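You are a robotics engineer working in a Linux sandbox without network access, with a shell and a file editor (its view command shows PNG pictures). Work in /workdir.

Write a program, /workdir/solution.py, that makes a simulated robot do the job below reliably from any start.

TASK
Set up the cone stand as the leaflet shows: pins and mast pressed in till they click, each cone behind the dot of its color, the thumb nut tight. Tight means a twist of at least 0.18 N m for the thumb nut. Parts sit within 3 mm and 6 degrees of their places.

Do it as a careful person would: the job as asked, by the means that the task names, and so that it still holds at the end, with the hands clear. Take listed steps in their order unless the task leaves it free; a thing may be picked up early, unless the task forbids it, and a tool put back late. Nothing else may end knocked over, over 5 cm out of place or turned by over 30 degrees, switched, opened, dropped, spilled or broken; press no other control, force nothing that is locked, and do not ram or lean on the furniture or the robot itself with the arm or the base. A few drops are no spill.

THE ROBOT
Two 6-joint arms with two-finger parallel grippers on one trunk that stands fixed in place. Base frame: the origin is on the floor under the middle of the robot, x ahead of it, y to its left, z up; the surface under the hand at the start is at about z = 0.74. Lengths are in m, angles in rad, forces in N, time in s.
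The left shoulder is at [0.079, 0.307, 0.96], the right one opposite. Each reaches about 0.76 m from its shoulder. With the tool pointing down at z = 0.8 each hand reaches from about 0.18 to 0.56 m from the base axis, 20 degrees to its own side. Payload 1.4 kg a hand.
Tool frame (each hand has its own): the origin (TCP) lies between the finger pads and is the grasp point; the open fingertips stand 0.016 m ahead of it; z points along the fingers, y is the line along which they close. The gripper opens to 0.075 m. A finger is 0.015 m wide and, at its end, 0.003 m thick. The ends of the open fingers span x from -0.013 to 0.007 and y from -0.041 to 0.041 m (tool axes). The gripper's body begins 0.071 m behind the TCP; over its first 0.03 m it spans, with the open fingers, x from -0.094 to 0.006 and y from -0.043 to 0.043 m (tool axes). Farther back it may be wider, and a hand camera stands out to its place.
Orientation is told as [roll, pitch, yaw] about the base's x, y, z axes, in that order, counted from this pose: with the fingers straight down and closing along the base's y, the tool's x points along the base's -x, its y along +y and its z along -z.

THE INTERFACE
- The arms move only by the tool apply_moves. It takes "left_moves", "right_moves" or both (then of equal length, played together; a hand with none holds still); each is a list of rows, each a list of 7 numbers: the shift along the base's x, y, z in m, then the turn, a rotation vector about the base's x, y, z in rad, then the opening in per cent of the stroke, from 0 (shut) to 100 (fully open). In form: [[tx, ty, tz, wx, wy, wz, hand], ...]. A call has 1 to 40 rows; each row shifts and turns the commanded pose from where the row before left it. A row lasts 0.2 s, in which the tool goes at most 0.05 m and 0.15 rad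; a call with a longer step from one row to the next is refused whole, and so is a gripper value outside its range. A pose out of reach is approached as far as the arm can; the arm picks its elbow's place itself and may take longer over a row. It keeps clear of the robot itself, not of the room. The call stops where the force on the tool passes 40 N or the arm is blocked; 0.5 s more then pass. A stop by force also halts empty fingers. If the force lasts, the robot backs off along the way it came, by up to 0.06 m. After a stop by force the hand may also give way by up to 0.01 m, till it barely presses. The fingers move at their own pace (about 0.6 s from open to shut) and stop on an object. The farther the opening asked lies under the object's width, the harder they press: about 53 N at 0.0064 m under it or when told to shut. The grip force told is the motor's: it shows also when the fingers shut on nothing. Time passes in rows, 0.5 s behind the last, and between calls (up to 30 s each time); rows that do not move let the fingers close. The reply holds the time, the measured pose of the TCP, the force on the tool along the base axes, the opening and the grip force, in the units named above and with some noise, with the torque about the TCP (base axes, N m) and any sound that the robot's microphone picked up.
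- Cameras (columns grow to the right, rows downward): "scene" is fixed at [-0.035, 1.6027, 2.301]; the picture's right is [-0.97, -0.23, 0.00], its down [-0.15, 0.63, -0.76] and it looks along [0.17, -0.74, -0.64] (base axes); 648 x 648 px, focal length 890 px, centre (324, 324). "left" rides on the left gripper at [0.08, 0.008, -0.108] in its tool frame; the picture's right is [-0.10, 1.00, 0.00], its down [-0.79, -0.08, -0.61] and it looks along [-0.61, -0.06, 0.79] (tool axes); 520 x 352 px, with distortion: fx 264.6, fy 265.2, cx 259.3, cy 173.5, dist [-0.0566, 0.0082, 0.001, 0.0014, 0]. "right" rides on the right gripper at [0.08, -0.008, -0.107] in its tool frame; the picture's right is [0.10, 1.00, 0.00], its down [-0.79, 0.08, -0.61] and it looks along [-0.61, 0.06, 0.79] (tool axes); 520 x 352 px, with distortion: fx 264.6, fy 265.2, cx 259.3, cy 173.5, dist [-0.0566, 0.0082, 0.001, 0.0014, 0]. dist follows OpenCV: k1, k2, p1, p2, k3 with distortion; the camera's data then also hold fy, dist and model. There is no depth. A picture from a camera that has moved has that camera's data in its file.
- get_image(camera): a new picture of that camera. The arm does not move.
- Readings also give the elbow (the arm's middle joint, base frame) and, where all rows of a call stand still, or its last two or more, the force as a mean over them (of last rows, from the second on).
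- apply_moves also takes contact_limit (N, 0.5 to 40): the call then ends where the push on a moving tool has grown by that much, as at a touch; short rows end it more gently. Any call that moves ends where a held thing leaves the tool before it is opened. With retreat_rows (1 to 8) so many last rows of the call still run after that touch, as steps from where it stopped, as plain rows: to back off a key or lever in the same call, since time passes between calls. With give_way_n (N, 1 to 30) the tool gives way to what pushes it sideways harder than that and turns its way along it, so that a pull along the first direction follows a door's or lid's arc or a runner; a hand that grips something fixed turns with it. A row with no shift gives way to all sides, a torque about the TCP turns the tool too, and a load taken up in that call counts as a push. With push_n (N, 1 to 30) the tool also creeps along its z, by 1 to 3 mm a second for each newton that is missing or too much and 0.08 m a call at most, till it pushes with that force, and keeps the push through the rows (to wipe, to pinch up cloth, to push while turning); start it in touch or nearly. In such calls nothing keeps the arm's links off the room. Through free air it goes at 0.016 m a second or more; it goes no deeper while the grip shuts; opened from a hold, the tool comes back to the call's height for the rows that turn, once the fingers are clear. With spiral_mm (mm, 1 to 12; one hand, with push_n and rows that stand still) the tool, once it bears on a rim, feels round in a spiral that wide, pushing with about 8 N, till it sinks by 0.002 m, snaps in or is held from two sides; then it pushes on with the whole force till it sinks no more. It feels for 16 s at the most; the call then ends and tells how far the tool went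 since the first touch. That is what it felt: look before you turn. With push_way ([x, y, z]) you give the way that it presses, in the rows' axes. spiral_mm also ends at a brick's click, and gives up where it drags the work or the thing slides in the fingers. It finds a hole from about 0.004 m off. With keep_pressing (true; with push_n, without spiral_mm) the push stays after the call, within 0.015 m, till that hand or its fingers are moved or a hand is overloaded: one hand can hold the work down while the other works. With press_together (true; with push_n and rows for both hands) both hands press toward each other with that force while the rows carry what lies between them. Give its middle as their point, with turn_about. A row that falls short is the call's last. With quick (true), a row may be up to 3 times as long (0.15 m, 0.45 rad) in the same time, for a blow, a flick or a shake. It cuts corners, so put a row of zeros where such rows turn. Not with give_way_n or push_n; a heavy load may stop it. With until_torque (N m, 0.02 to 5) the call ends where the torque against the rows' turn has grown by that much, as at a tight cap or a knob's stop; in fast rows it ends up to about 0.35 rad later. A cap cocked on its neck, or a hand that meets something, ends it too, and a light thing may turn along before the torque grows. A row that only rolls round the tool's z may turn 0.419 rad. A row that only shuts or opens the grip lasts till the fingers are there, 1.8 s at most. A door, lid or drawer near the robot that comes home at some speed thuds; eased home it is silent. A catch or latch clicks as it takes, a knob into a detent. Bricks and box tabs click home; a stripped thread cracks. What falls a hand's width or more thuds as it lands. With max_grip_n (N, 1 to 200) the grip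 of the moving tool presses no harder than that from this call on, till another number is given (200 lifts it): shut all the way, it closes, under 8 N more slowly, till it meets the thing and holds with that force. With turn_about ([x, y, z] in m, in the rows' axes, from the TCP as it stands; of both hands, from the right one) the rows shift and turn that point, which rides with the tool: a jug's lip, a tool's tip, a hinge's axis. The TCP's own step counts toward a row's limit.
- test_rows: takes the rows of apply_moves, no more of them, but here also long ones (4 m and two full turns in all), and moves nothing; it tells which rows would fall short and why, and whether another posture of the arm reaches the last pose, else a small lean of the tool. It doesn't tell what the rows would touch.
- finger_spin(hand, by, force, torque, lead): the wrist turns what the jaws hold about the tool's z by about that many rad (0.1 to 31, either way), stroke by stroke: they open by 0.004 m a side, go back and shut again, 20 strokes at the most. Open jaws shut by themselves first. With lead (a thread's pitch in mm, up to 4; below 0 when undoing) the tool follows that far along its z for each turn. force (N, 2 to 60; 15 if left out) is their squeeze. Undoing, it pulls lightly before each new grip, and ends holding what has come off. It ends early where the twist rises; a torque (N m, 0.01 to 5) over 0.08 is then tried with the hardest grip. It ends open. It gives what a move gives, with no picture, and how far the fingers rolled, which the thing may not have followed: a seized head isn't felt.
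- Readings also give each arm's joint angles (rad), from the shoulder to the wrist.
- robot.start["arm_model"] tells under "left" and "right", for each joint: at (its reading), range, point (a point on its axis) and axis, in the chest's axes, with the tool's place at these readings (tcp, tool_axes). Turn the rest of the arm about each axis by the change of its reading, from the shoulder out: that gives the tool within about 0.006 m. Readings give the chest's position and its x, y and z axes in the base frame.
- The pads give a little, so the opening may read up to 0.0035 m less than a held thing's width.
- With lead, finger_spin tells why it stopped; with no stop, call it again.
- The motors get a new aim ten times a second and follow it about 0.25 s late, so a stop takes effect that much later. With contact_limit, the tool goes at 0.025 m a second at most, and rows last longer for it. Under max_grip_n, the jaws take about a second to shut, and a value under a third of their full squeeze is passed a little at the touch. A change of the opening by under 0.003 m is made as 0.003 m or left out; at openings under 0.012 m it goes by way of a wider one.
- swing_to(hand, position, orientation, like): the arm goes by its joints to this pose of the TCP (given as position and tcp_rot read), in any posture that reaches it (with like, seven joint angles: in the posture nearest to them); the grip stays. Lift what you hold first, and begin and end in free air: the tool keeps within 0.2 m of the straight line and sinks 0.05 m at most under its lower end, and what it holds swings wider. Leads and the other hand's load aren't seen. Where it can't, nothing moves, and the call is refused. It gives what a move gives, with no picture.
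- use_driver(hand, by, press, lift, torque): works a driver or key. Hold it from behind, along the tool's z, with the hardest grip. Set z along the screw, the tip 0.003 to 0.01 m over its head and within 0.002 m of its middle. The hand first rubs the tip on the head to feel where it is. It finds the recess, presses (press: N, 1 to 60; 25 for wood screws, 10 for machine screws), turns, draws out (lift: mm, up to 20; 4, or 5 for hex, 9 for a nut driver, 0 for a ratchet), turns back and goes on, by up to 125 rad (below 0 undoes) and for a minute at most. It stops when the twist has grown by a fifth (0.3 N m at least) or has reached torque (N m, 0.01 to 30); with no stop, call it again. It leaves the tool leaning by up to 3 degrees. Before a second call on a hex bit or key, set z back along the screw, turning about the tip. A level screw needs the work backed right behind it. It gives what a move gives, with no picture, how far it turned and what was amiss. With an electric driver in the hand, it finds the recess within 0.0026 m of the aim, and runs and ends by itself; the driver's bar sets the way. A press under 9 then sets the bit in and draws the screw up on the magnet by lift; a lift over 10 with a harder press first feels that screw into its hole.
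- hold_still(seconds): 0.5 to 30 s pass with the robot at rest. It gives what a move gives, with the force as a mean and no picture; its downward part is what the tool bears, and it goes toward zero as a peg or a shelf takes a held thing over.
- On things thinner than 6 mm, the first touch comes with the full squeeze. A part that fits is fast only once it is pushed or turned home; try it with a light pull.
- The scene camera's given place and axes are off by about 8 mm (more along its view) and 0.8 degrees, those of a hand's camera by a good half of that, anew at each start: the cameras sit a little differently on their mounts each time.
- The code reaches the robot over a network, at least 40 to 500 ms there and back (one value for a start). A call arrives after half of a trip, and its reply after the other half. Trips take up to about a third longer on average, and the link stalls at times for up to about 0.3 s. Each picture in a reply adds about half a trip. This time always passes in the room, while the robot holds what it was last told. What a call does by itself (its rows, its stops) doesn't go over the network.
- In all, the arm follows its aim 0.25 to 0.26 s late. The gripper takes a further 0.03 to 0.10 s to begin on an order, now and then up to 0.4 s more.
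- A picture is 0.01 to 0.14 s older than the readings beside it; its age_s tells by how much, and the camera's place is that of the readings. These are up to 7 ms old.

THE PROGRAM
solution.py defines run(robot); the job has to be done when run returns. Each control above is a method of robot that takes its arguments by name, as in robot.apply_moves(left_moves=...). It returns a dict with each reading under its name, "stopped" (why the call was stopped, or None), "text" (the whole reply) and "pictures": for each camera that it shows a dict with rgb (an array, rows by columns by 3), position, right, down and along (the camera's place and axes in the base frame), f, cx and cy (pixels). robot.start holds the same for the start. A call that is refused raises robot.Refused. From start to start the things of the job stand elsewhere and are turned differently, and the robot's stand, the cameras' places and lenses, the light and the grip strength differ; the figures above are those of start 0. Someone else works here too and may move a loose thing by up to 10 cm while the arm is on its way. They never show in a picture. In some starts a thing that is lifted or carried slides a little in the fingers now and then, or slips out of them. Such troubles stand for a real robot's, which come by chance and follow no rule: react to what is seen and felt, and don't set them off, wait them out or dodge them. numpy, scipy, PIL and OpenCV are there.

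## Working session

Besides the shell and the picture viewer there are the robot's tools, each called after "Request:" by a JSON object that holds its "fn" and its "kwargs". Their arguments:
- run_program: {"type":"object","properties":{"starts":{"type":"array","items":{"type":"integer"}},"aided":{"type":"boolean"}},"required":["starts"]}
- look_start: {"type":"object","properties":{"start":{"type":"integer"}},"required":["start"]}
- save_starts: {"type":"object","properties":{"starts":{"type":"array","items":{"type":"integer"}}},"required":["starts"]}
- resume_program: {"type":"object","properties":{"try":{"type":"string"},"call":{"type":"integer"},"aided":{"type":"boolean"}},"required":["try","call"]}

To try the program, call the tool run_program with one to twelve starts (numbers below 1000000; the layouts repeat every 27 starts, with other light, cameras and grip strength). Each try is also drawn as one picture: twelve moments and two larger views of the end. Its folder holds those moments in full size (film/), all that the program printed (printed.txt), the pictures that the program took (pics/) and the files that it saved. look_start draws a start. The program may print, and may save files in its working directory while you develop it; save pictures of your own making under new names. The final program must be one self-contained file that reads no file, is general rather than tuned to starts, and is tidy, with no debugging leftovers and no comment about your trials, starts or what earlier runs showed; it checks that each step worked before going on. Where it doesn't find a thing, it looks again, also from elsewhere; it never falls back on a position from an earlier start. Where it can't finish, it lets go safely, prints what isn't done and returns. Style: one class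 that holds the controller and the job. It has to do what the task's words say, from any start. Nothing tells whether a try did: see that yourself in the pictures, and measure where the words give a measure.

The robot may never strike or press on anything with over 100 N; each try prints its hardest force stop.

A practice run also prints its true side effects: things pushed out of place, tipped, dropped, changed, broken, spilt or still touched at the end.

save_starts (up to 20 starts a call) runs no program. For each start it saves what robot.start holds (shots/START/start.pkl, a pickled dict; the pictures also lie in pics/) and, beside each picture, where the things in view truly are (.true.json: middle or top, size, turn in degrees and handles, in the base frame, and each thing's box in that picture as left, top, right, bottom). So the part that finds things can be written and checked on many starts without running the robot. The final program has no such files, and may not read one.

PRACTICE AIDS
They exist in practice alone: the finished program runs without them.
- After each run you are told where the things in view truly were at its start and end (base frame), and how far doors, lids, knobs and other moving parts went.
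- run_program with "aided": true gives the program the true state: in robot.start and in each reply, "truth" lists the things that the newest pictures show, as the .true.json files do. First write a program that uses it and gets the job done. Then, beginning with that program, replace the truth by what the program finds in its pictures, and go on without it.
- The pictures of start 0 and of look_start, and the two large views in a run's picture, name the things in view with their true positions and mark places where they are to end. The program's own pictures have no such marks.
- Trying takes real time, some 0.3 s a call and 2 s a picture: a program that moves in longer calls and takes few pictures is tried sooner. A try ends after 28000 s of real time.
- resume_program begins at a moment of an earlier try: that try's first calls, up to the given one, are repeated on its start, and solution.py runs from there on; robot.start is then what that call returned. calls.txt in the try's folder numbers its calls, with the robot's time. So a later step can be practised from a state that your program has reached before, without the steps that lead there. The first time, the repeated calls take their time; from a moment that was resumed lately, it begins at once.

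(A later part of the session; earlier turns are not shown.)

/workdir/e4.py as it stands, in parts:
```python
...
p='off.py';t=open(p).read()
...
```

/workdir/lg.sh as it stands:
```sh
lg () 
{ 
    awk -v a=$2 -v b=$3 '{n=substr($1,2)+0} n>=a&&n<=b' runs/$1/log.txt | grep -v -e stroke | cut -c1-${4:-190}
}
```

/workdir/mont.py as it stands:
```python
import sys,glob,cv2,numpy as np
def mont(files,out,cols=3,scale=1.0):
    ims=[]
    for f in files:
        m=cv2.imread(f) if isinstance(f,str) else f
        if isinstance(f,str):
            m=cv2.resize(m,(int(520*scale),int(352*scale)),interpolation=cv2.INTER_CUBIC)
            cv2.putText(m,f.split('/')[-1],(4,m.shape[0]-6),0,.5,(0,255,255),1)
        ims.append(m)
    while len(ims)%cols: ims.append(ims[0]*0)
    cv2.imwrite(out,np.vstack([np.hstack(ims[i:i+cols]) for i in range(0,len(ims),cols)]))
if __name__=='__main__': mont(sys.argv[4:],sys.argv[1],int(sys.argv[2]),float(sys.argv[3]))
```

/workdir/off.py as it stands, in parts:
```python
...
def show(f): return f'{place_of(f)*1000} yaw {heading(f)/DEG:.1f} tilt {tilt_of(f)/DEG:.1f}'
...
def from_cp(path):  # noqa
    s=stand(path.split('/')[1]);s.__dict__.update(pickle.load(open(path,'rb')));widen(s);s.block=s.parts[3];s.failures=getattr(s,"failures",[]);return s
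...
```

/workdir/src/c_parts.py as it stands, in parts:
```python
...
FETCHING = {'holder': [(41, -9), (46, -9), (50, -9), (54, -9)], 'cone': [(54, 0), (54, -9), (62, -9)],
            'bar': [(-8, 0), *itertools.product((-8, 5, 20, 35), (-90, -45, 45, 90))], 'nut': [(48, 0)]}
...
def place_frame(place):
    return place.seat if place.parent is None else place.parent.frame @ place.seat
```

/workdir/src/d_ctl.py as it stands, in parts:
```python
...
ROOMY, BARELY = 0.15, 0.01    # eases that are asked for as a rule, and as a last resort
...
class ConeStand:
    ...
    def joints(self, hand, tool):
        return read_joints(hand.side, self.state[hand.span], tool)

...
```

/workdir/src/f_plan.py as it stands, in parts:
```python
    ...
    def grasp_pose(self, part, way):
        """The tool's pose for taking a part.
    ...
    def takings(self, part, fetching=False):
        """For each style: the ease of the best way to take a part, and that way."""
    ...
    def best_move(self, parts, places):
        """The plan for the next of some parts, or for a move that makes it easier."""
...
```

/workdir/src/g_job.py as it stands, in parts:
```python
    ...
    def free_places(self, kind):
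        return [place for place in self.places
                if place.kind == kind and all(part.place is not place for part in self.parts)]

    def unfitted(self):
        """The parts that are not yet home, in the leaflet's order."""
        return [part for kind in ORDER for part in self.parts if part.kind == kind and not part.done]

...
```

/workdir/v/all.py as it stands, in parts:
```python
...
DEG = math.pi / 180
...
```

```bash
cd /workdir; . lg.sh; lg 032_start130 320 440 260; lg 032_start134 350 380 260
```

```text
[320 t628]    wide [1.0, 0.69] [1.0, 0.69] [-0.  -0.1  0.2 -0.1  0.6 -0.1]
[320 t628] measure holder [1.0, 0.69] marks 282/355 grip [ 0.9 -0.2 -0.5 -0.9 -0.6  0.5]
[320 t628]     at [ 0.  -0.6 -0.5] 
[325 t634] confirm holder [0.77, 0.72] [ 0.  -0.6 -0.2 -0.4 -1.1 -0.4]
[325 t634]   placed True 
[325 t634] checkpoint 08_holder call 325 cpu 148
[325 t634] GRASP holder  right az 90 lean 3 follow 0 roll 0 past 0 ease 0.19 [212.  185.1 744.5] yaw -89.1 tilt 8.5
[329 t658]   fit sight holder None
[331 t660]   fit sight holder None
[331 t660] TROUBLE RuntimeError('the holder does not show ahead of the fingers') ['fit_next:2325', 'take:1930', 'hold:1920', 'grasp:2474', 'grasp:1901']
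[331 t660] recover
[340 t680] GRASP holder  right az 90 lean 3 follow 0 roll 0 past 0 ease 0.06 [212.  185.1 744.5] yaw -89.1 tilt 8.5
[344 t704]   fit sight holder None
[346 t706]   fit sight holder None
[346 t706] TROUBLE RuntimeError('the holder does not show ahead of the fingers') ['fit_next:2325', 'take:1930', 'hold:1920', 'grasp:2474', 'grasp:1901']
[346 t706] recover
[354 t722] GRASP holder  right az 90 lean 3 follow 0 roll 0 past 0 ease 0.02 [212.  185.1 744.5] yaw -89.1 tilt 8.5
[358 t747]   fit check_surroundings rack 1.00 d [2.1 5.7 1.6] z 749.2 tilt 0.7
[358 t747]   fit sight holder None
[360 t749]   fit sight holder None
[360 t749] TROUBLE RuntimeError('the holder does not show ahead of the fingers') ['fit_next:2325', 'take:1930', 'hold:1920', 'grasp:2474', 'grasp:1901']
[360 t749] recover
[369 t768] GRASP holder  left az 330 lean 41 follow 1 roll -24 past -9 ease 0.01 [212.  185.1 744.5] yaw -89.1 tilt 8.5
[372 t787]   fit sight holder 0.75 d [-0.2 -2.1  0.7] z 745.1 tilt 10.5
[374 t790]   fit sight holder 0.77 d [ 1.6 -0.7  0.6] z 745.7 tilt 10.6
[376 t792]   fit sight holder 0.74 d [-2.1 -2.2  3. ] z 748.8 tilt 1.1
[377 t794]   shut 43.2
[378 t796]    >> stopped in row 2 (left hand): the held thing left the tool; the commanded pose is now the measured one
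[378 t796] TROUBLE RuntimeError('the holder has left the fingers') ['fit_next:2325', 'take:1937', 'slide:1107', 'follow:1097', 'check_hold:2343']
[378 t796] recover
[392 t821]   fit find_lost holder 0.04 d [-1.6 -2.1 -0.1] z 760.9 tilt 0.0
[392 t821]   fit find_lost holder 0.87 d [ 0.1 -0.6 -0.7] z 743.3 tilt 2.4
[392 t821] GRASP holder  left az 90 lean 3 follow 1 roll 0 past 0 ease 0.01 [192.1 179.4 743.3] yaw -89.4 tilt 2.4
[395 t840]   fit sight holder None
[397 t842]   fit sight holder None
[397 t842] TROUBLE RuntimeError('the holder does not show ahead of the fingers') ['fit_next:2325', 'take:1930', 'hold:1920', 'grasp:2474', 'grasp:1901']
[397 t842] recover
[406 t857] GRASP holder  left az 90 lean 3 follow 1 roll 0 past 0 ease 0.00 [192.1 179.4 743.3] yaw -89.4 tilt 2.4
[409 t876]   fit sight holder None
[411 t879]   fit sight holder None
[411 t879] TROUBLE RuntimeError('the holder does not show ahead of the fingers') ['fit_next:2325', 'take:1930', 'hold:1920', 'grasp:2474', 'grasp:1901']
[411 t879] recover
[420 t894] GRASP holder  left az 90 lean 3 follow 1 roll 0 past 0 ease 0.00 [192.1 179.4 743.3] yaw -89.4 tilt 2.4
[423 t913]   fit check_surroundings rack 0.99 d [-0.6 -7.5 -0.2] z 748.9 tilt 0.6
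[423 t913]   fit sight holder None
[425 t915]   fit sight holder None
[425 t915] TROUBLE RuntimeError('the holder does not show ahead of the fingers') ['fit_next:2325', 'take:1930', 'hold:1920', 'grasp:2474', 'grasp:1901']
[425 t915] recover
[434 t930] GRASP holder  left az 90 lean 3 follow 1 roll 0 past 0 ease 0.00 [192.1 179.4 743.3] yaw -89.4 tilt 2.4
[437 t948]   fit sight holder None
[439 t950]   fit sight holder None
[439 t950] TROUBLE RuntimeError('the holder does not show ahead of the fingers') ['fit_next:2325', 'take:1930', 'hold:1920', 'grasp:2474', 'grasp:1901']
[439 t950] checkpoint 09_holder call 439 cpu 259
[350 t737]   press 0 w0.0 aim -3.0 at [-0.2 -0.2 -0.7] rot [-0.   0.1  0.1] F [-1.9  2.1  5.8]
[352 t737]    wide [1.0, 0.72] [1.0, 0.71] [ 0.  -0.1 -0.1 -0.4 -0.2 -0.2]
[352 t737] measure holder [1.0, 0.72] marks 292/385 grip [ 0.1  0.8  0.3 -0.5 -0.1 -0.2]
[352 t737]     at [ 0.4 -0.6 -0.4] 
[357 t744] confirm holder [0.79, 0.79] [ 0.4 -0.6 -0.4  0.4  0.2 -0.1]
[357 t744]   placed True 
[357 t744] checkpoint 09_holder call 357 cpu 142
[357 t744] GRASP holder  right az 225 lean 54 follow 0.5 roll 0 past -9 ease 0.07 [221.9 291.2 745.1] yaw -89.5 tilt 12.5
[361 t770]   fit sight holder 0.73 d [2.9 0.2 3.1] z 748.3 tilt 13.3
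[363 t772]   fit sight holder 0.74 d [ 0.6 -0.7  0.2] z 748.5 tilt 11.6
[365 t774]   fit sight holder 0.57 d [ 1.8 -3.2  0.4] z 748.8 tilt 11.7
[368 t780]   shut 38.5
[370 t782]    wide [0.72] [0.93] [-1.1 -0.2 -2.1  9.6 -7.9  0.4]
[370 t782] measure holder [0.93] marks 0/0 grip [-1.7 -1.1 -4.4 11.2 -7.2  0.7]
[370 t782] TROUBLE RuntimeError('there is no place to put the holder down') ['fit_next:2332', 'spare_place:1844']
[370 t782] recover
[377 t803] TROUBLE RuntimeError('there is no place to put the holder down') ['fit_next:2332', 'spare_place:1844']
[377 t803] recover
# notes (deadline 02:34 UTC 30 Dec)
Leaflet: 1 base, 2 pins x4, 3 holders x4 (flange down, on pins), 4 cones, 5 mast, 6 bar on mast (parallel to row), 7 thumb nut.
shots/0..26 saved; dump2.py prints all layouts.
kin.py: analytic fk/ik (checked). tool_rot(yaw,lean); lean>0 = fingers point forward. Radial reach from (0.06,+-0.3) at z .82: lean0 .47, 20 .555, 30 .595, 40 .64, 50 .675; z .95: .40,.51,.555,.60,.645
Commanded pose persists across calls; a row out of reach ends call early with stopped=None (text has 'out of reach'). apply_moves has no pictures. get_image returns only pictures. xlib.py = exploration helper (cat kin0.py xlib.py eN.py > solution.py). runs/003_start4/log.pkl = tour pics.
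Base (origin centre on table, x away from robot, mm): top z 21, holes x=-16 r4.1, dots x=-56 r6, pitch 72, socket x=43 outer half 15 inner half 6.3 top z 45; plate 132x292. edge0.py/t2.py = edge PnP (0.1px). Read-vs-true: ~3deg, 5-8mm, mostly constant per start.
runs/004_start6,11/log.pkl: finger pics (tag finger) + calibration poses (tag cal). Base is loose & may be moved by 'someone' early (start 11: +55mm).
Joints: backlash-like deadband mrad ~[5,14,11,11,9,8]; decaying dither (8 rows, 1.5x) gives ~0.7mm. Real time ~0.7 s per sim s, 2 starts ran in parallel.
'arm would meet the other arm' also cuts a call short (cmd pose then = where it got to).
```

```bash
cd /workdir; . lg.sh; lg 032_start110 347 412 220 | cut -c1-200 | head -40; cat t44.py; cat vw.py; cat t45.py; cat off.py
```

```text
[348 t696] confirm holder [0.76, 0.84] [ 0.1  0.5 -0.4 -0.8 -0.2 -0. ]
[348 t696]   placed True 
[348 t696] checkpoint 09_cone call 348 cpu 154
[348 t696] GRASP cone yellow right az 105 lean 42 follow 1 roll 0 past 0 ease 0.65 [ 517.2 -327.3  746.8] yaw -90.9 tilt 0.5
[353 t713]   fit check_surroundings cone 0.90 d [-2.4 -2.2  0.4] z 746.1 tilt 0.5
[353 t713]   fit sight cone 0.85 d [-2.9 -6.1 -1.3] z 745.5 tilt 1.6
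[355 t716]   fit sight cone 0.88 d [ 3.4  3.7 -1.9] z 743.6 tilt 1.3
[357 t718]   fit sight cone 0.88 d [-2.9 -0.3  0.7] z 744.3 tilt 1.1
[360 t724]   shut 45.6
[362 t725] measure cone [0.92] marks 0/0 grip [-0.6  3.4 -0.7  3.   0.1  0.7]
[362 t725] DELIVER cone base [404.2 169.6 764.5] yaw 6.0 tilt 0.0
[363 t730]    >> stopped in row 5 (right hand): the held thing left the tool; the commanded pose is now the measured one
[363 t730] TROUBLE RuntimeError('the cone has left the fingers') ['fit_next:2332', 'deliver:2481', 'deliver:1988', 'travel:1209', 'follow:1097', 'check_hold:2343']
[363 t730] recover
[379 t757]   fit find_lost cone 0.33 d [0.  2.7 1.5] z 766.0 tilt 0.3
[379 t757]   fit find_lost cone 0.30 d [-11.8 -13.7  -1.6] z 742.4 tilt 0.2
[383 t764]   fit find_lost cone 0.33 d [0.  2.7 1.5] z 766.0 tilt 0.3
[383 t764]   fit find_lost cone 0.31 d [ -7.9 -13.8  -1.5] z 742.5 tilt 0.2
[383 t764]   fit find_lost cone 0.22 d [-14.5   1.4  -1.9] z 742.1 tilt 0.1
[387 t771]   fit find_lost cone 0.26 d [0.  2.7 1.5] z 766.0 tilt 0.3
[387 t771]   fit find_lost cone 0.30 d [ -5.6 -16.3  -3.2] z 740.8 tilt 0.3
[387 t771]   fit find_lost cone 0.22 d [-14.5  -2.8  -1.8] z 742.2 tilt 0.1
[391 t781]   fit find_lost cone 0.20 d [-1.9 -3.  -0.5] z 764.0 tilt 0.2
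[391 t781]   fit find_lost cone 0.24 d [0.4 4.4 1.7] z 745.7 tilt 0.1
[391 t781]   fit find_lost cone 0.18 d [ 13.8 -11.3  -1.4] z 742.6 tilt 0.2
[395 t791]   fit find_lost cone 0.20 d [-1.9 -3.  -0.5] z 764.0 tilt 0.2
[395 t791]   fit find_lost cone 0.27 d [ 6.7 -1.  -0.3] z 743.7 tilt 0.0
[395 t791]   fit find_lost cone 0.21 d [11.6  2.9  0.3] z 744.3 tilt 0.0
[401 t810]   fit find_lost cone 0.29 d [-2.9 -0.9 -1.2] z 763.3 tilt 0.1
[401 t810]   fit find_lost cone 0.26 d [ 6.7 -1.  -0.3] z 743.7 tilt 0.0
[401 t810]   fit find_lost cone 0.26 d [ 7.6 -2.6 -0.1] z 743.9 tilt 0.0
[405 t818]   fit find_lost cone 0.32 d [-3.5 -2.5 -2.3] z 762.2 tilt 0.4
[405 t818]   fit find_lost cone 0.15 d [-3.7  9.1  2.8] z 746.8 tilt 0.1
[405 t818]   fit find_lost cone 0.14 d [12.6  3.5  2. ] z 746.0 tilt 0.1
[410 t828]   fit find_lost cone 0.32 d [-3.5 -2.5 -2.3] z 762.2 tilt 0.4
[410 t828]   fit find_lost cone 0.15 d [-3.7  9.1  2.8] z 746.8 tilt 0.1
[410 t828]   fit find_lost cone 0.26 d [ 5.7 -5.3  1.3] z 745.3 tilt 0.2
[410 t828]   fit find_lost cone 0.36 d [ 9.8 11.1  1.8] z 745.8 tilt 0.3
[410 t828]   fit find_lost cone 0.15 d [-13.  -15.    0.1] z 744.1 tilt 0.2
[410 t828] TROUBLE RuntimeError('the cone is not found') ['fit_next:2311', 'find_lost:1460']
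from off import *
for path in sys.argv[1:]:
    s=from_cp(sorted(glob.glob('runs/'+path+'*'))[0]);kind=s.unfitted()[0].kind;parts=[p for p in s.unfitted() if p.kind==kind];out=[]
    for k in range(5):
        t=time.time();plan=s.best_move(parts,s.free_places(kind));w=plan.way
        if not w: out.append('none');break
        out.append(f'{plan.part.kind} {plan.hand.name[0]} az{w.azimuth/DEG:.0f} l{w.lean/DEG:.0f} f{w.follow} r{w.roll/DEG:.0f} p{w.past*1000:.0f} e{plan.ease:.2f} {"ground" if plan.place.parent is None else ""} {time.time()-t:.0f}s')
        s.failures.append((plan.hand,s.grasp_pose(plan.part,w)))
    print(path,show(plan.part.frame),*out,sep='\n   ')
from off import *
# vw.py "RUN:[calls] RUN:[calls]" scale radius z cols: held part (red, as believed before the measure) in the shots taken at these calls
sc=float(sys.argv[2]) if len(sys.argv)>2 else 1;rad=int(sys.argv[3]) if len(sys.argv)>3 else 0;z=float(sys.argv[4])/1000 if len(sys.argv)>4 else 0;ims=[]
for item in sys.argv[1].split():
  run,sel=item.split(':');sel=eval(sel);L=load(run)['shots'];s=from_cp(sorted(glob.glob(f'runs/{run}/cp_*'))[0])
  for r in L:
    if r['n'] not in sel: continue
    sh=at_shot(s,r);items=[];c=carry(s.tool(sh.hand),(0,0,0));hid=None
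    for p in s.parts:
        if p.hand:
            items.append((s.tool(p.hand)@p.grip,OUTLINES[p.kind],(0,0,255)));c=carry(items[-1][0],UP*z)
            if p.hand is not sh.hand: p.frame=items[-1][0];hid=s.masked(sh,p)
        elif p.frame is not None and carry(inverse(sh.camera),place_of(p.frame))[2]>.03 and p.kind in r['tag']:
            items.append((p.frame,outline_of(p),(0,255,0)))
            if rad and not any(q.hand for q in s.parts): c=carry(p.frame,UP*z)
    if os.environ.get('MASK'):
        hid=sh.hidden if hid is None else hid;e=(hid>0)&~(cv2.erode(hid,np.ones((3,3),np.uint8))>0);sh.rgb[e]=sh.rgb[e]//2+(127,127,0)
    m=draw(sh,items,sc,(*project(sh,c),rad) if rad else None,hid);cv2.putText(m,f"{run[9:]}:{r['n']} {r['hand']} {r['tag']}",(4,16),0,.5,(0,255,255),1);ims.append(m)
mont(ims,'v/a.png',int(sys.argv[5]) if len(sys.argv)>5 else 3)
import pickle,sys,numpy as np
exec(open('src/a_geo.py').read())
np.set_printoptions(precision=1,suppress=True,linewidth=200)
run,a,b,h=sys.argv[1],int(sys.argv[2]),int(sys.argv[3]),sys.argv[4]
d=pickle.load(open(f'runs/{run}/log.pkl','rb'))
st=[s for s in d['shots'] if s['n']<=a][-1]['state']; side=-1 if h=='left' else 1; e=st[:18] if h=='left' else st[18:36]
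for n,name,r in d['calls']:
    if a<=n<=b and h+'_position' in r:
        T=true_tool(side,e,np.delete(r[h+'_joint angles'],2))
        print(n,r['time_s'],T[:3,3]*1000,'rpy',Rotation.from_matrix(T[:3,:3]@FINGERS_DOWN).as_euler('xyz')/DEG,r[h+'_opening'],r[h+'_ft_force'],r[h+'_ft_torque'])
import pickle,json,glob,sys,time,__main__
import os;_src=''.join(open(f).read() for f in sorted(glob.glob('/workdir/src/[a-z]_*.py')));open(f'/workdir/v/all{os.getpid()}','w').write(_src);os.replace(f'/workdir/v/all{os.getpid()}','/workdir/v/all.py');exec(compile(_src,'/workdir/v/all.py','exec'))
from shots import load
from mont import mont
np.set_printoptions(precision=1, suppress=True, linewidth=170)
def show(f): return f'{place_of(f)*1000} yaw {heading(f)/DEG:.1f} tilt {tilt_of(f)/DEG:.1f}'
def wide(x): return x.copy() if len(x)==39 else np.r_[x[:15],0,0,0,x[15:30],0,0,0,x[30:]]
def widen(s):
    if len(s.state)==33:
        s.state=wide(s.state);k=np.r_[0:15,18:33,36:39];d=np.eye(39)*1e-12;d[np.ix_(k,k)]=s.doubt;s.doubt=d
        for i,h in enumerate(s.hands): h.span=slice(18*i,18*i+18)
def stand(run):
    class R: start=pickle.load(open(f'shots/{int(run.split("start")[1])%27}/start.pkl','rb'))
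    return ConeStand(R)
def toshot(s,r,keep=False):
    h=s.hands[r['hand']=='right']
    if not keep: s.state=wide(r['state']); h.mount=r['mount']
    h.q=r['q'];h.opening=r['opening']
    sh=make_shot(dict(rgb=r['rgb'],f=r['f'][0],fy=r['f'][1],cx=r['c'][0],cy=r['c'][1],dist=r['lens']),np.eye(4));sh.hand=h;sh.q=r['q'];sh.opening=r['opening'];o=s.other(h);oq=r.get('oq');oq=s.joints(o,r['other']) if oq is None else oq;o.q=oq;o.opening=r.get('oo',.075);sh.other=(o,oq,o.opening);s.mark_gripper(sh);sh.rec=r
    return sh
def draw(sh,items,sc=2,crop=None,hidden=None):
    m=cv2.resize(sh.rgb[...,::-1].copy(),None,fx=sc,fy=sc,interpolation=cv2.INTER_CUBIC)
    for frame,outline,col in items:
        _,px,_,_=trace(sh,frame,outline)
        for p,v in zip(px,in_view(sh,px,hidden)):
            if v: cv2.circle(m,tuple(np.int32((p+.5)*sc-.5+.5)),1,col,-1) if sc>2.5 else m.__setitem__((int((p[1]+.5)*sc),int((p[0]+.5)*sc)),col)
    if crop is not None:
        u,v,r=crop;M=np.float32([[1,0,-(u-r)*sc],[0,1,-(v-r)*sc]]).round();m=cv2.warpAffine(m,M,(int(2*r*sc),int(2*r*sc)))
    return m
KINDS = {'spool pin': 'pin', 'square mast': 'mast', 'cone holder': 'holder', 'thread guide bar': 'bar', 'thumb nut': 'nut'}
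def tparts(truth):
    out=[]
    for t in truth or ():
        kind='cone' if t['name'].endswith('thread cone') else KINDS.get(t['name'])
        if kind:
            p=Part(kind,t['name'].split()[0] if kind=='cone' else None);p.frame=shift(*t['centre'])@spin((t['yaw']+90)*DEG)@shift(z=-t['size'][2]/2);p.tilt=t['tilt'];out.append(p)
    return out
def residuals(sh,frame,outline,hidden=None,reach=3):
    pts,px,n,sd=trace(sh,frame,outline);o,c=find_edges(sh,px,n,sd,reach);v=in_view(sh,px,hidden)&(c>.08)
    d=carry(inverse(sh.camera),pts)[:,2]
    return carry(inverse(frame),pts)[v]*1000,(o*d/265*1000)[v],(n)[v]
import os
def survey_runs(): return [r for r in sorted(os.listdir('runs')) if r[:3] in('017','018','019') and os.path.getsize(f'runs/{r}/log.pkl')>3e6]
def load_survey(run,tags=('first','high','survey')):
    s=stand(run);L=load(run)['shots'];last=[r for r in L if r['tag']=='low'][0]
    s.state=wide(last['state']);s.colours=['yellow','green','red','blue'];s.put(s.base,on_table(*s.state[-3:]))
    for r in L: s.hands[r['hand']=='right'].mount=r['mount']
    shots=[toshot(s,r,True) for r in L if r['tag'] in tags]
    for h in s.hands: h.cream=np.median([np.median(sample(sh.smooth,px)[in_view(sh,px)],0) for sh in shots if sh.hand is h for px in[project(sh,carry(s.base.frame,PLAIN))] if in_view(sh,px).sum()>8],0)
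    T={}
    for r in L:
        for t in r['truth']: T[t['name'],tuple(np.round(t['centre'][:2],2))]=t
    b=[t for t in T.values() if 'stand base' in t['name']][0]
    G=s.base.frame@inverse(shift(*b['centre'][:2],TABLE)@spin((b['yaw']+90)*DEG))
    P=tparts(T.values())
    for p in P: p.frame=G@p.frame
    return s,shots,P
def true_things(k):
    T={}
    for c in('scene','left','right'):
        for th in json.load(open(f'shots/{k}/pics/000_{c}.true.json'))['things']: T[(th['name'],tuple(th['centre']))]=th
    return list(T.values())
def true_stand(k):
    s=stand(f'start{k}');T=true_things(k);P=tparts(T);s.colours=['yellow','green','red','blue'];s.ceiling=TRAY;s.places=s.all_places();s.rims=[floor(.7)]
    b=[t for t in T if 'stand base' in t['name']][0];s.put(s.base,shift(*b['centre'][:2],TABLE)@spin((b['yaw']+90)*DEG))
    pins=sorted([place_of(p.frame) for p in P if p.kind=='pin'],key=lambda p:p[1]);d=pins[-1]-pins[0]
    s.put(s.rack,shift(*np.mean(pins,0)[:2],TRAY)@spin(math.atan2(-d[0],d[1])))
    for p in s.lost():
        c=[q for q in P if q.kind==p.kind and q.colour==p.colour]
        if c: P.remove(c[0]);f=c[0].frame;s.put(p,f@spin(wrap(heading(f),math.pi)-heading(f)))
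        else: s.parts.remove(p)
    for h in s.hands: h.q=s.joints(h,hand_pose((0.24,-0.45*h.side,1.03),-0.6*h.side,20*DEG));h.aim=h.read=s.tool(h)
    return s
def load_sv(k):
    s=stand(f'start{k}');s.__dict__.update(pickle.load(open(f'v/sv_start{k}.pkl','rb')));widen(s);s.block=s.parts[3];s.ceiling=TRAY;s.places=s.all_places();s.rims=s.rims or [floor(.7)]
    for p in s.parts: p.place=None;p.refits=0;p.moves=0
    for h in s.hands: h.q=s.joints(h,hand_pose((0.24,-0.45*h.side,1.03),-0.6*h.side,20*DEG));h.aim=h.read=s.tool(h)
    return s
def topmap(s,sc=1):
    m=np.zeros(s.bare.shape+(3,),np.uint8);m[s.bare]=(90,140,170);m[s.tray]=(150,120,100)
    pts=np.c_[CELLS.reshape(-1,2)]
    for b in s.blocks():
        x,y,yaw,hx,hy,r,lo,hi=b;d=pts-(x,y)
        ins=np.hypot(np.maximum(abs(d@(math.cos(yaw),math.sin(yaw)))-hx,0),np.maximum(abs(d@(-math.sin(yaw),math.cos(yaw)))-hy,0))<=r
        ins=ins.reshape(m.shape[:2]);m[ins]=m[ins]*.4+np.array((255,255,255) if hi<.77 and hy>.14 else (0,0,200))*.6
    return cv2.resize(m[::-1,::-1],None,fx=sc,fy=sc,interpolation=cv2.INTER_NEAREST)
__main__.Part=Part
import types
sys.modules['partmod']=types.ModuleType('partmod');sys.modules['partmod'].Part=Part
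def from_cp(path):  # noqa
    s=stand(path.split('/')[1]);s.__dict__.update(pickle.load(open(path,'rb')));widen(s);s.block=s.parts[3];s.failures=getattr(s,"failures",[]);return s
def at_shot(s,r):
    s.state=wide(r['state'])
    for h,m in zip(s.hands,r['mounts']): h.mount=m;h.load=None
    for p,d in zip(s.parts,r['parts']):
        p.frame,p.seat,p.grip,p.done=d['frame'],d['seat'],d['grip'],d['done'];p.hold=d.get('hold',p.grip);p.doubt=d.get("doubt");p.parent=None if d['parent'] is None else s.parts[d['parent']]
        p.hand=d['hand'] and s.hands[d['hand']=='right']
        if p.hand: p.hand.load=p
    sh=toshot(s,r);sh.hand.cream=r['cream'];return sh
```

View /workdir/runs/032_start110/film.png

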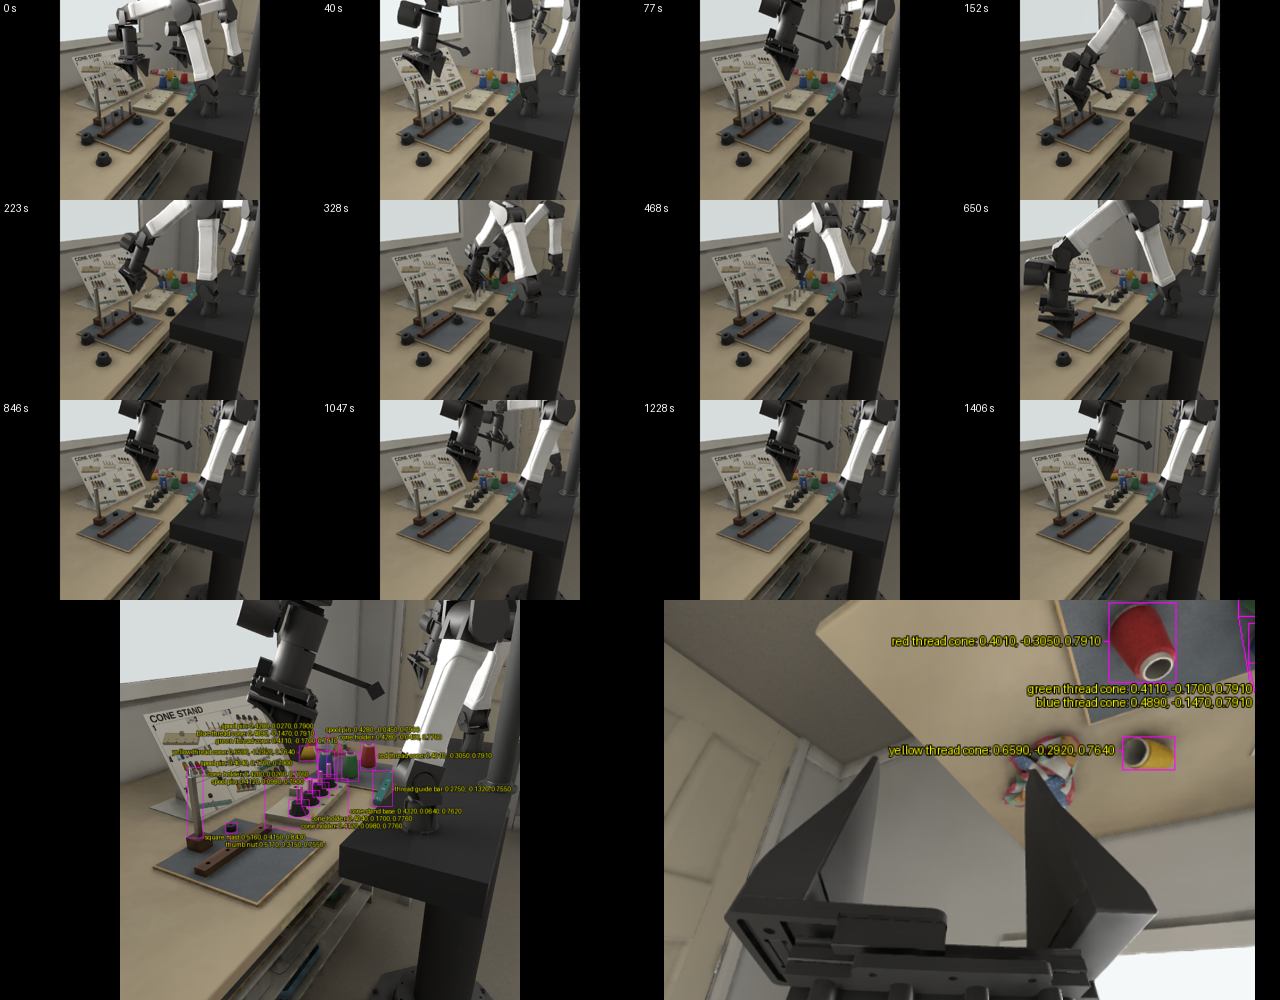

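```bash
cd /workdir; cat src/b_vis.py | sed -n 1,215p
```

```text
# --------------------------------------------------------------------------------- pictures

def make_shot(picture, camera):
    """A picture with its lens, the camera's pose and the layers that the edge search uses."""
    rgb = np.ascontiguousarray(picture['rgb'])
    smooth = cv2.GaussianBlur(rgb.astype(np.float32), (0, 0), 0.8)
    logs = cv2.GaussianBlur(np.log(smooth + 15), (0, 0), 1.0)
    return Record(rgb=rgb, smooth=smooth, camera=camera, hidden=np.zeros(rgb.shape[:2], np.uint8),
                  slope_u=cv2.Sobel(logs, -1, 1, 0) / 8, slope_v=cv2.Sobel(logs, -1, 0, 1) / 8,
                  focal=np.array([picture['f'], picture.get('fy', picture['f'])]),
                  centre=np.array([picture['cx'], picture['cy']]),
                  lens=np.array(picture.get('dist', np.zeros(5)), float))


def project(shot, points):
    """Pixels of points; those far outside the view all land outside the picture."""
    local = carry(inverse(shot.camera), points)
    flat = np.clip(local[..., :2] / np.maximum(local[..., 2:], 1e-3), -1.6, 1.6)
    x, y = flat[..., 0], flat[..., 1]
    k1, k2, p1, p2, k3 = shot.lens
    r = x * x + y * y
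    gain = 1 + r * (k1 + r * (k2 + r * k3))
    bent = np.stack([x * gain + 2 * p1 * x * y + p2 * (r + 2 * x * x),
                     y * gain + 2 * p2 * x * y + p1 * (r + 2 * y * y)], -1)
    return bent * shot.focal + shot.centre


def rays(shot, pixels):
    matrix = np.array([[shot.focal[0], 0, shot.centre[0]], [0, shot.focal[1], shot.centre[1]],
                       [0, 0, 1]])
    flat = cv2.undistortPoints(np.reshape(pixels, (-1, 1, 2)).astype(float), matrix, shot.lens)
    return np.c_[flat[:, 0], np.ones(len(flat))] @ shot.camera[:3, :3].T


def on_level(shot, pixels, height):
    """Where the rays of pixels meet a level plane."""
    way, eye = rays(shot, pixels), place_of(shot.camera)
    return eye + way * (height - eye[2]) / np.minimum(way[:, 2:], -1e-3)


def sample(layer, pixels):
    grid = np.float32(pixels).reshape(-1, pixels.shape[-2], 2)
    values = cv2.remap(layer, grid, None, cv2.INTER_LINEAR)
    return values.reshape(pixels.shape[:-1] + layer.shape[2:])


def in_view(shot, pixels, hidden=None):
    hidden = shot.hidden if hidden is None else hidden
    size = np.array(hidden.shape[::-1])
    index = np.clip(np.round(pixels), 0, size - 1).astype(int)
    inside = ((pixels > 3) & (pixels < size - 4)).all(-1)
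    return inside & (hidden[index[..., 1], index[..., 0]] == 0)


def cover(mask, shot, points, border=2):
    """Marks the convex hull of points in a mask."""
    hull = cv2.convexHull(np.int32(np.round(project(shot, points))))
    cv2.fillConvexPoly(mask, hull, 1)
    cv2.polylines(mask, [hull], True, 1, 2 * border + 1)


# An outline is an array of rows (point, tangent, shade).  Seen from the camera, it runs
# counterclockwise round what it bounds; shade is 1 where that is darker than its surround,
# -1 where it is lighter and 0 where it may be either.

def line(start, end, count, shade=0):
    start, end = np.array(start, float), np.array(end, float)
    steps = (np.arange(count)[:, None] + 1) / (count + 1)
    return np.c_[start + steps * (end - start), np.tile([*unit(end - start), shade], (count, 1))]


def arc(centre, radius, count, shade=0, middle=0.0, half=math.pi):
    angles = middle + half * (2 * np.arange(count) + 1 - count) / count
    out = np.c_[np.cos(angles), np.sin(angles), np.zeros(count)]
    return np.c_[centre + radius * out, np.cross(UP, out), np.full(count, shade)]


def frame_lines(centre, half_x, half_y, counts, shade=0):
    corners = centre + np.array([[1, -1, 0], [1, 1, 0], [-1, 1, 0], [-1, -1, 0]]) * (half_x, half_y, 0)
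    return np.vstack([line(corners[i], corners[(i + 1) % 4], counts[i % 2], shade) for i in range(4)])


def trace(shot, frame, outline):
    """Points, pixels, outward normals and shades of an outline at a pose."""
    rows = outline(carry(inverse(frame), place_of(shot.camera)))
    points = carry(frame, rows[:, :3])
    pixels = project(shot, points)
    along = unit(project(shot, points + 1e-4 * rows[:, 3:6] @ frame[:3, :3].T) - pixels)
    return points, pixels, np.c_[-along[:, 1], along[:, 0]], rows[:, 6]


def edge_strength(shot, pixels, normals, shades):
    """0 to 1: how clearly an edge of the right direction and shade lies at each pixel."""
    du, dv = sample(shot.slope_u, pixels), sample(shot.slope_v, pixels)
    across = du * normals[:, :1] + dv * normals[:, 1:]
    along = dv * normals[:, :1] - du * normals[:, 1:]
    right_way = across.sum(-1) * shades >= 0
    return np.clip((norm(across) - 0.7 * norm(along)) * right_way / 0.08, 0, 1)


def best_shift(views, frames, outline, offsets):
    """The pose, among all shifted by the offsets, whose outline lies best on edges in the views."""
    def scores(frame, shot, hidden):
        points, _, normals, shades = trace(shot, frame, outline)
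        pixels = project(shot, points + offsets[:, None])
        seen = in_view(shot, pixels, hidden)
        return (edge_strength(shot, pixels, normals, shades) * seen).sum(1) / (
            0.7 * seen.sum(1) + 0.3 * seen.sum(1).max() + 1)

    table = np.array([sum(scores(frame, *view) for view in views) for frame in frames])
    row, column = np.unravel_index(table.argmax(), table.shape)
    return pose(offsets[column]) @ frames[row]


def grid(step, *reaches):
    axes = [np.arange(-round(reach / step), round(reach / step) + 1) * step for reach in reaches]
    return np.stack(np.meshgrid(*axes), -1).reshape(-1, len(reaches))


def find_edges(shot, pixels, normals, shades, reach):
    """Offset along each normal of the strongest edge within reach, and its contrast."""
    steps = np.arange(-reach - 1, reach + 1.01, 0.5)
    profile = sample(shot.smooth, pixels[:, None] + steps[:, None] * normals[:, None])
    rise = profile[:, 2:] - profile[:, :-2]
    height = norm(rise) * (rise.sum(-1) * shades[:, None] >= 0)
    steps = steps[1:-1]
    peak = (height[:, 1:-1] >= height[:, :-2]) & (height[:, 1:-1] >= height[:, 2:])
    best = (peak * height[:, 1:-1] / (1 + (steps[1:-1] / reach) ** 2)).argmax(1)
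    rows = np.arange(len(pixels))
    before, top, after = height[rows, best], height[rows, best + 1], height[rows, best + 2]
    offsets = steps[best + 1] + 0.25 * (before - after) / np.minimum(before - 2 * top + after, -1e-6)
    found = peak[rows, best]
    return np.where(found, offsets, 0), found * top / (profile[rows, best + 2].mean(-1) + 15)


def sighting(shot, hidden, outline, frame, lever=np.eye(6)):
    """An outline that should show at a pose in a shot; the lever turns the unknowns into its move."""
    return Record(shot=shot, hidden=hidden, outline=outline, frame=frame, lever=lever)


def adjust(sights, doubt, reaches=(5, 4, 3, 2, 2)):
    """Finds the unknowns that lay all sights' outlines on edges; doubt is their covariance before.

    Light and blur make things look a little wider or slimmer, so each sight's swell is fitted too.
    Returns the unknowns and their covariance.  Each sight is left with its fitted pose, the count of
    its points in view, and the number and the share of those that found an edge.
    """
    size = len(doubt)
    known = block_diag(np.linalg.inv(doubt), np.eye(len(sights)) / 0.6 ** 2)
    state = np.zeros(len(known))

    def misses(k, extra=0.0):
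        sight = sights[k]
        frame = sight.frame @ nudge(sight.lever @ state[:size] + extra)
        return ((project(sight.shot, carry(frame, sight.points)) - sight.goals) * sight.normals).sum(1) + state[size + k]

    for reach in reaches:
        for sight in sights:
            frame = sight.frame @ nudge(sight.lever @ state[:size])
            points, pixels, normals, shades = trace(sight.shot, frame, sight.outline)
            offsets, contrast = find_edges(sight.shot, pixels, normals, shades, reach)
            seen = in_view(sight.shot, pixels, sight.hidden)
            sight.points, sight.normals = carry(inverse(frame), points)[seen], normals[seen]
            sight.goals = (pixels + offsets[:, None] * normals)[seen]
            sight.trust = np.clip((contrast[seen] - 0.03) / 0.12, 0, 1)
        for _ in range(3):
            information, pull = known, known @ state
            for k, sight in enumerate(sights):
                miss = misses(k)
                slopes = np.zeros((len(state), len(miss)))
                slopes[:size] = sight.lever.T @ [(misses(k, 1e-5 * axis) - miss) / 1e-5 for axis in np.eye(6)]
                slopes[size + k] = 1
                weighted = slopes * sight.trust / (1 + (3 * miss / reach) ** 2) ** 2 / 0.6 ** 2
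                information, pull = information + weighted @ slopes.T, pull + weighted @ miss
            state = state - np.linalg.solve(information, pull)
            state[size:] = np.clip(state[size:], -1, 1)
    for k, sight in enumerate(sights):
        sight.count, sight.hits = len(sight.trust), int(((abs(misses(k)) < 0.8) & (sight.trust > 0.15)).sum())
        sight.share, sight.frame = sight.hits / max(sight.count, 1), sight.frame @ nudge(sight.lever @ state[:size])
    return state[:size], np.linalg.inv(information)[:size, :size]


def fit_outline(view, outline, start, doubt, reaches=(4, 3, 2, 2)):
    """Fits one outline in a view, which is a shot and the mask of what is hidden in it."""
    fit = sighting(*view, outline, start)
    fit.doubt = adjust([fit], doubt, reaches)[1]
    return fit


# ---------------------------------------------------------------------------------- gripper

# The open fingers' outline as the left camera sees it (mm, tool frame); the right is its mirror.
FINGER_CORNERS = np.array([
    (7.5, -66.3, -63.7), (7.0, -45.0, -11.6), (7.0, -40.2, 15.8), (6.0, -37.9, 16.3),
    (-6.0, -37.4, 15.0), (-60.5, -39.7, -52.4), (-67.2, 41.2, -46.7), (-6.0, 37.4, 14.3),
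    (5.6, 37.9, 16.9), (6.9, 40.2, 16.1), (7.2, 45.0, -11.9), (7.2, 62.4, -53.4),
    (8.5, 2.8, -64.3), (7.9, 27.5, -63.9)]) * MM
FINGER_EDGES = [(0, 1, 10), (1, 2, 6), (2, 3, 2), (3, 4, 3), (4, 5, 14), (6, 7, 14), (7, 8, 3),
                (8, 9, 2), (9, 10, 6), (10, 11, 10), (12, 13, 6)]
STROKE = 0.075


def finger_outline(side):
    corners = FINGER_CORNERS * (1, -side, 1)
    rows = np.vstack([line(corners[a], corners[b], count, 1) for a, b, count in FINGER_EDGES])
    rows[:, 3:6] *= side
    return lambda eye: rows


def gripper_pieces(opening):
    """Corners of convex pieces that together fill the gripper, in the tool frame."""
    tip = [(7, 0, 16.5), (7, 3, 16.5), (-6, 0, 15.5), (-6, 3, 15.5)]
    knee = [(7.5, 0, -12), (7.5, 8, -12), (-30, 0, -12), (-30, 5, -12)]
    root = [(8, 2, -53), (8, 28, -53), (8, 2, -75), (8, 30, -75), (-75, 2, -60), (-75, 30, -75)]
```

```bash
cd /workdir; cp -r src old/src_032
cat > t48.py <<'EOF'
from off import *
FETCHING['holder']+= [(-10,0),(-18,0),(-26,0),(-34,0)]
for path in sys.argv[1:]:
    s=from_cp(sorted(glob.glob('runs/'+path+'*'))[0]);kind=s.unfitted()[0].kind;p=[p for p in s.unfitted() if p.kind==kind][0]
    print(path,show(p.frame),p.frame[:3,2]*57);s.least=BARELY;t=time.time()
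    for st,(e,w) in s.takings(p,True).items():
        if e>0: print('  ',st,f'{e:.2f} az{w.azimuth/DEG:.0f} f{w.follow} r{w.roll/DEG:.0f}',s.joints(s.hands[st[0]=='right'],s.grasp_pose(p,w))/DEG)
    print(time.time()-t);s.least=ROOMY;t=time.time()
    plan=s.best_move([p],s.free_places(kind));w=plan.way
    if w: print(f'  -> {plan.hand.name} az{w.azimuth/DEG:.0f} l{w.lean/DEG:.0f} f{w.follow} r{w.roll/DEG:.0f} p{w.past*1000:.0f} e{plan.ease:.2f}',show(place_frame(plan.place)),time.time()-t)
EOF
python3 t48.py 032_start119/cp_08 032_start130/cp_08 032_start130/cp_09 032_start134/cp_09
```

```text
032_start119/cp_08 [206.3 268.2 743.4] yaw -89.8 tilt 8.0 [-7.9 -0.9 56.4]
   ('left', -10, 0) 0.24 az120 f0 r0 [ -2.3  12.8 151.4  22.4  84.3  30.2]
   ('left', -18, 0) 0.58 az105 f1 r9 [  7.7  16.3 147.   26.8  91.8  27.7]
   ('left', -26, 0) 0.86 az90 f0.5 r0 [  7.   26.8 137.9  35.2  86.6   9.5]
   ('left', -34, 0) 0.97 az90 f1 r0 [  6.9  30.7 134.5  38.8  86.5   9.5]
   ('right', 50, -9) 0.01 az255 f1 r-24 [  66.8   67.7   54.    41.9   43.4 -101.3]
   ('right', 54, -9) 0.03 az255 f1 r-24 [  65.7   71.    48.4   47.2   39.3 -104.1]
   ('right', -10, 0) 0.04 az90 f1 r24 [69.3 66.7 54.3 35.4 77.7 72.1]
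   ('right', -18, 0) 0.09 az75 f1 r24 [68.2 63.1 64.5 26.3 74.7 85. ]
   ('right', -26, 0) 0.21 az75 f1 r17 [66.4 73.8 42.7 46.2 67.4 83.4]
   ('right', -34, 0) 0.11 az60 f1 r9 [65.3 71.3 50.5 41.1 62.6 98.9]
3.724119186401367
  -> left az90 l-26 f0.5 r0 p0 e0.47 [244.  44. 740.] yaw 0.0 tilt 0.0 11.164432287216187
032_start130/cp_08 [212.  185.1 744.5] yaw -89.1 tilt 8.5 [-8.4  0.5 56.4]
   ('left', 3, 0) 0.07 az75 f0 r0 [ 35.2  10.9 148.2  17.7  91.4  20.1]
   ('left', 28, 0) 0.00 az345 f1 r-24 [ 25.3  15.6 144.7  29.2  61.2 -78.1]
   ('left', 35, 0) 0.01 az345 f1 r-24 [ 20.   16.6 145.6  29.1  55.3 -83.4]
   ('left', 41, 0) 0.01 az345 f1 r-24 [ 15.6  18.5 145.8  29.7  50.3 -88.5]
   ('left', 46, 0) 0.01 az345 f1 r-24 [ 12.   20.8 145.7  30.9  46.3 -93.2]
   ('left', 41, -9) 0.02 az330 f1 r-24 [  18.    23.2  138.3   41.5   56.3 -102.4]
   ('left', 46, -9) 0.02 az345 f1 r-24 [  9.5  21.4 144.9  33.3  47.1 -96.4]
   ('left', -10, 0) 0.84 az75 f0.5 r0 [ 33.5  18.4 140.2  26.7  89.1  18.4]
   ('left', -18, 0) 0.98 az75 f1 r0 [ 33.1  21.8 136.7  30.8  88.6  18.2]
   ('left', -26, 0) 0.98 az75 f1 r0 [ 31.6  28.8 129.7  38.5  86.5  16.3]
   ('left', -34, 0) 0.98 az75 f1 r0 [ 30.4  35.8 122.7  46.2  84.7  14.5]
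   ('right', 3, 0) 0.21 az90 f0 r0 [71.9 64.9 51.2 56.6 92.5 73.7]
   ('right', 50, -9) 0.05 az240 f0 r0 [ 63.2  59.7  67.8  44.3  39.3 -84. ]
   ('right', 54, -9) 0.02 az255 f1 r-9 [  64.    61.7   62.6   53.6   43.  -106.7]
   ('right', -10, 0) 0.58 az90 f1 r9 [69.6 58.2 65.5 42.9 85.1 70.4]
   ('right', -18, 0) 0.52 az90 f1 r9 [67.3 62.9 58.1 49.2 77.6 67.6]
   ('right', -26, 0) 0.34 az75 f1 r0 [65.2 66.4 53.5 55.7 72.1 81.6]
   ('right', -34, 0) 0.22 az75 f1 r9 [62.6 62.5 65.  42.9 62.4 76.6]
4.082862377166748
  -> left az75 l-18 f1 r0 p0 e0.63 [244.  -4. 740.] yaw 0.0 tilt 0.0 8.81067681312561
032_start130/cp_09 [192.1 179.4 743.3] yaw -89.4 tilt 2.4 [ 2.1  1.2 56.9]
   ('left', 3, 0) 0.00 az90 f1 r0 [ 36.7   9.  151.1  17.2  92.2  36.2]
   ('left', -10, 0) 0.81 az90 f1 r0 [ 31.3  19.3 141.4  27.6  85.2  30.4]
   ('left', -18, 0) 0.66 az90 f1 r0 [ 28.8  26.1 135.2  34.4  81.8  27.1]
   ('left', -26, 0) 0.51 az90 f1 r0 [ 26.8  33.1 128.8  41.4  78.9  23.9]
   ('left', -34, 0) 0.38 az90 f1 r0 [ 25.2  40.3 122.3  48.6  76.4  20.9]
4.061083555221558
  -> left az90 l-10 f1 r0 p0 e0.60 [244.  -4. 740.] yaw 0.0 tilt 0.0 6.863828182220459
032_start134/cp_09 [221.9 291.2 745.1] yaw -89.5 tilt 12.5 [-12.2  -1.3  55.7]
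   ('left', 12, 0) 0.02 az0 f1 r-24 [  5.6   7.7 152.6  27.8  77.1 -84.9]
   ('left', 3, 0) 0.05 az135 f0 r0 [ -6.5   1.5 158.8  14.6  90.4  37.6]
   ('left', 20, 0) 0.01 az0 f1 r-24 [ -2.    8.1 152.4  29.3  70.6 -92.6]
   ('left', 28, 0) 0.01 az345 f1 r-24 [  -3.3   11.8  149.2   35.2   70.1 -108.4]
   ('left', -10, 0) 0.29 az45 f0 r0 [ 15.9  14.2 148.5  23.8  93.5 -29.5]
   ('left', -18, 0) 0.57 az90 f0 r0 [  1.1  24.1 138.4  33.1  88.1   0.2]
   ('left', -26, 0) 0.79 az90 f0.5 r0 [  1.4  25.8 136.8  34.7  88.5   0.7]
   ('left', -34, 0) 1.00 az90 f1 r0 [  1.7  27.5 135.3  36.4  88.8   1.3]
   ('right', 46, 0) 0.02 az195 f1 r24 [ 69.9  73.3  42.2  28.3  61.6 -20.7]
   ('right', 41, -9) 0.02 az195 f1 r24 [ 70.1  77.9  30.6  40.7  63.5 -23.3]
   ('right', 46, -9) 0.05 az195 f1 r24 [ 69.4  70.6  47.8  25.8  61.2 -21.2]
   ('right', 50, -9) 0.07 az210 f1 r17 [ 69.1  76.4  34.7  38.3  56.8 -39. ]
   ('right', 54, -9) 0.18 az225 f0.5 r0 [ 67.9  76.   37.   38.1  49.3 -59.5]
   ('right', -26, 0) 0.12 az45 f1 r0 [ 70.   78.5  30.5  52.8  80.9 113.8]
   ('right', -34, 0) 0.40 az45 f1 r0 [ 68.   75.3  40.5  43.3  73.  112.9]
3.2483694553375244
  -> left az90 l-26 f0.5 r0 p0 e0.43 [268.  56. 740.] yaw 0.0 tilt 0.0 16.116909980773926
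```

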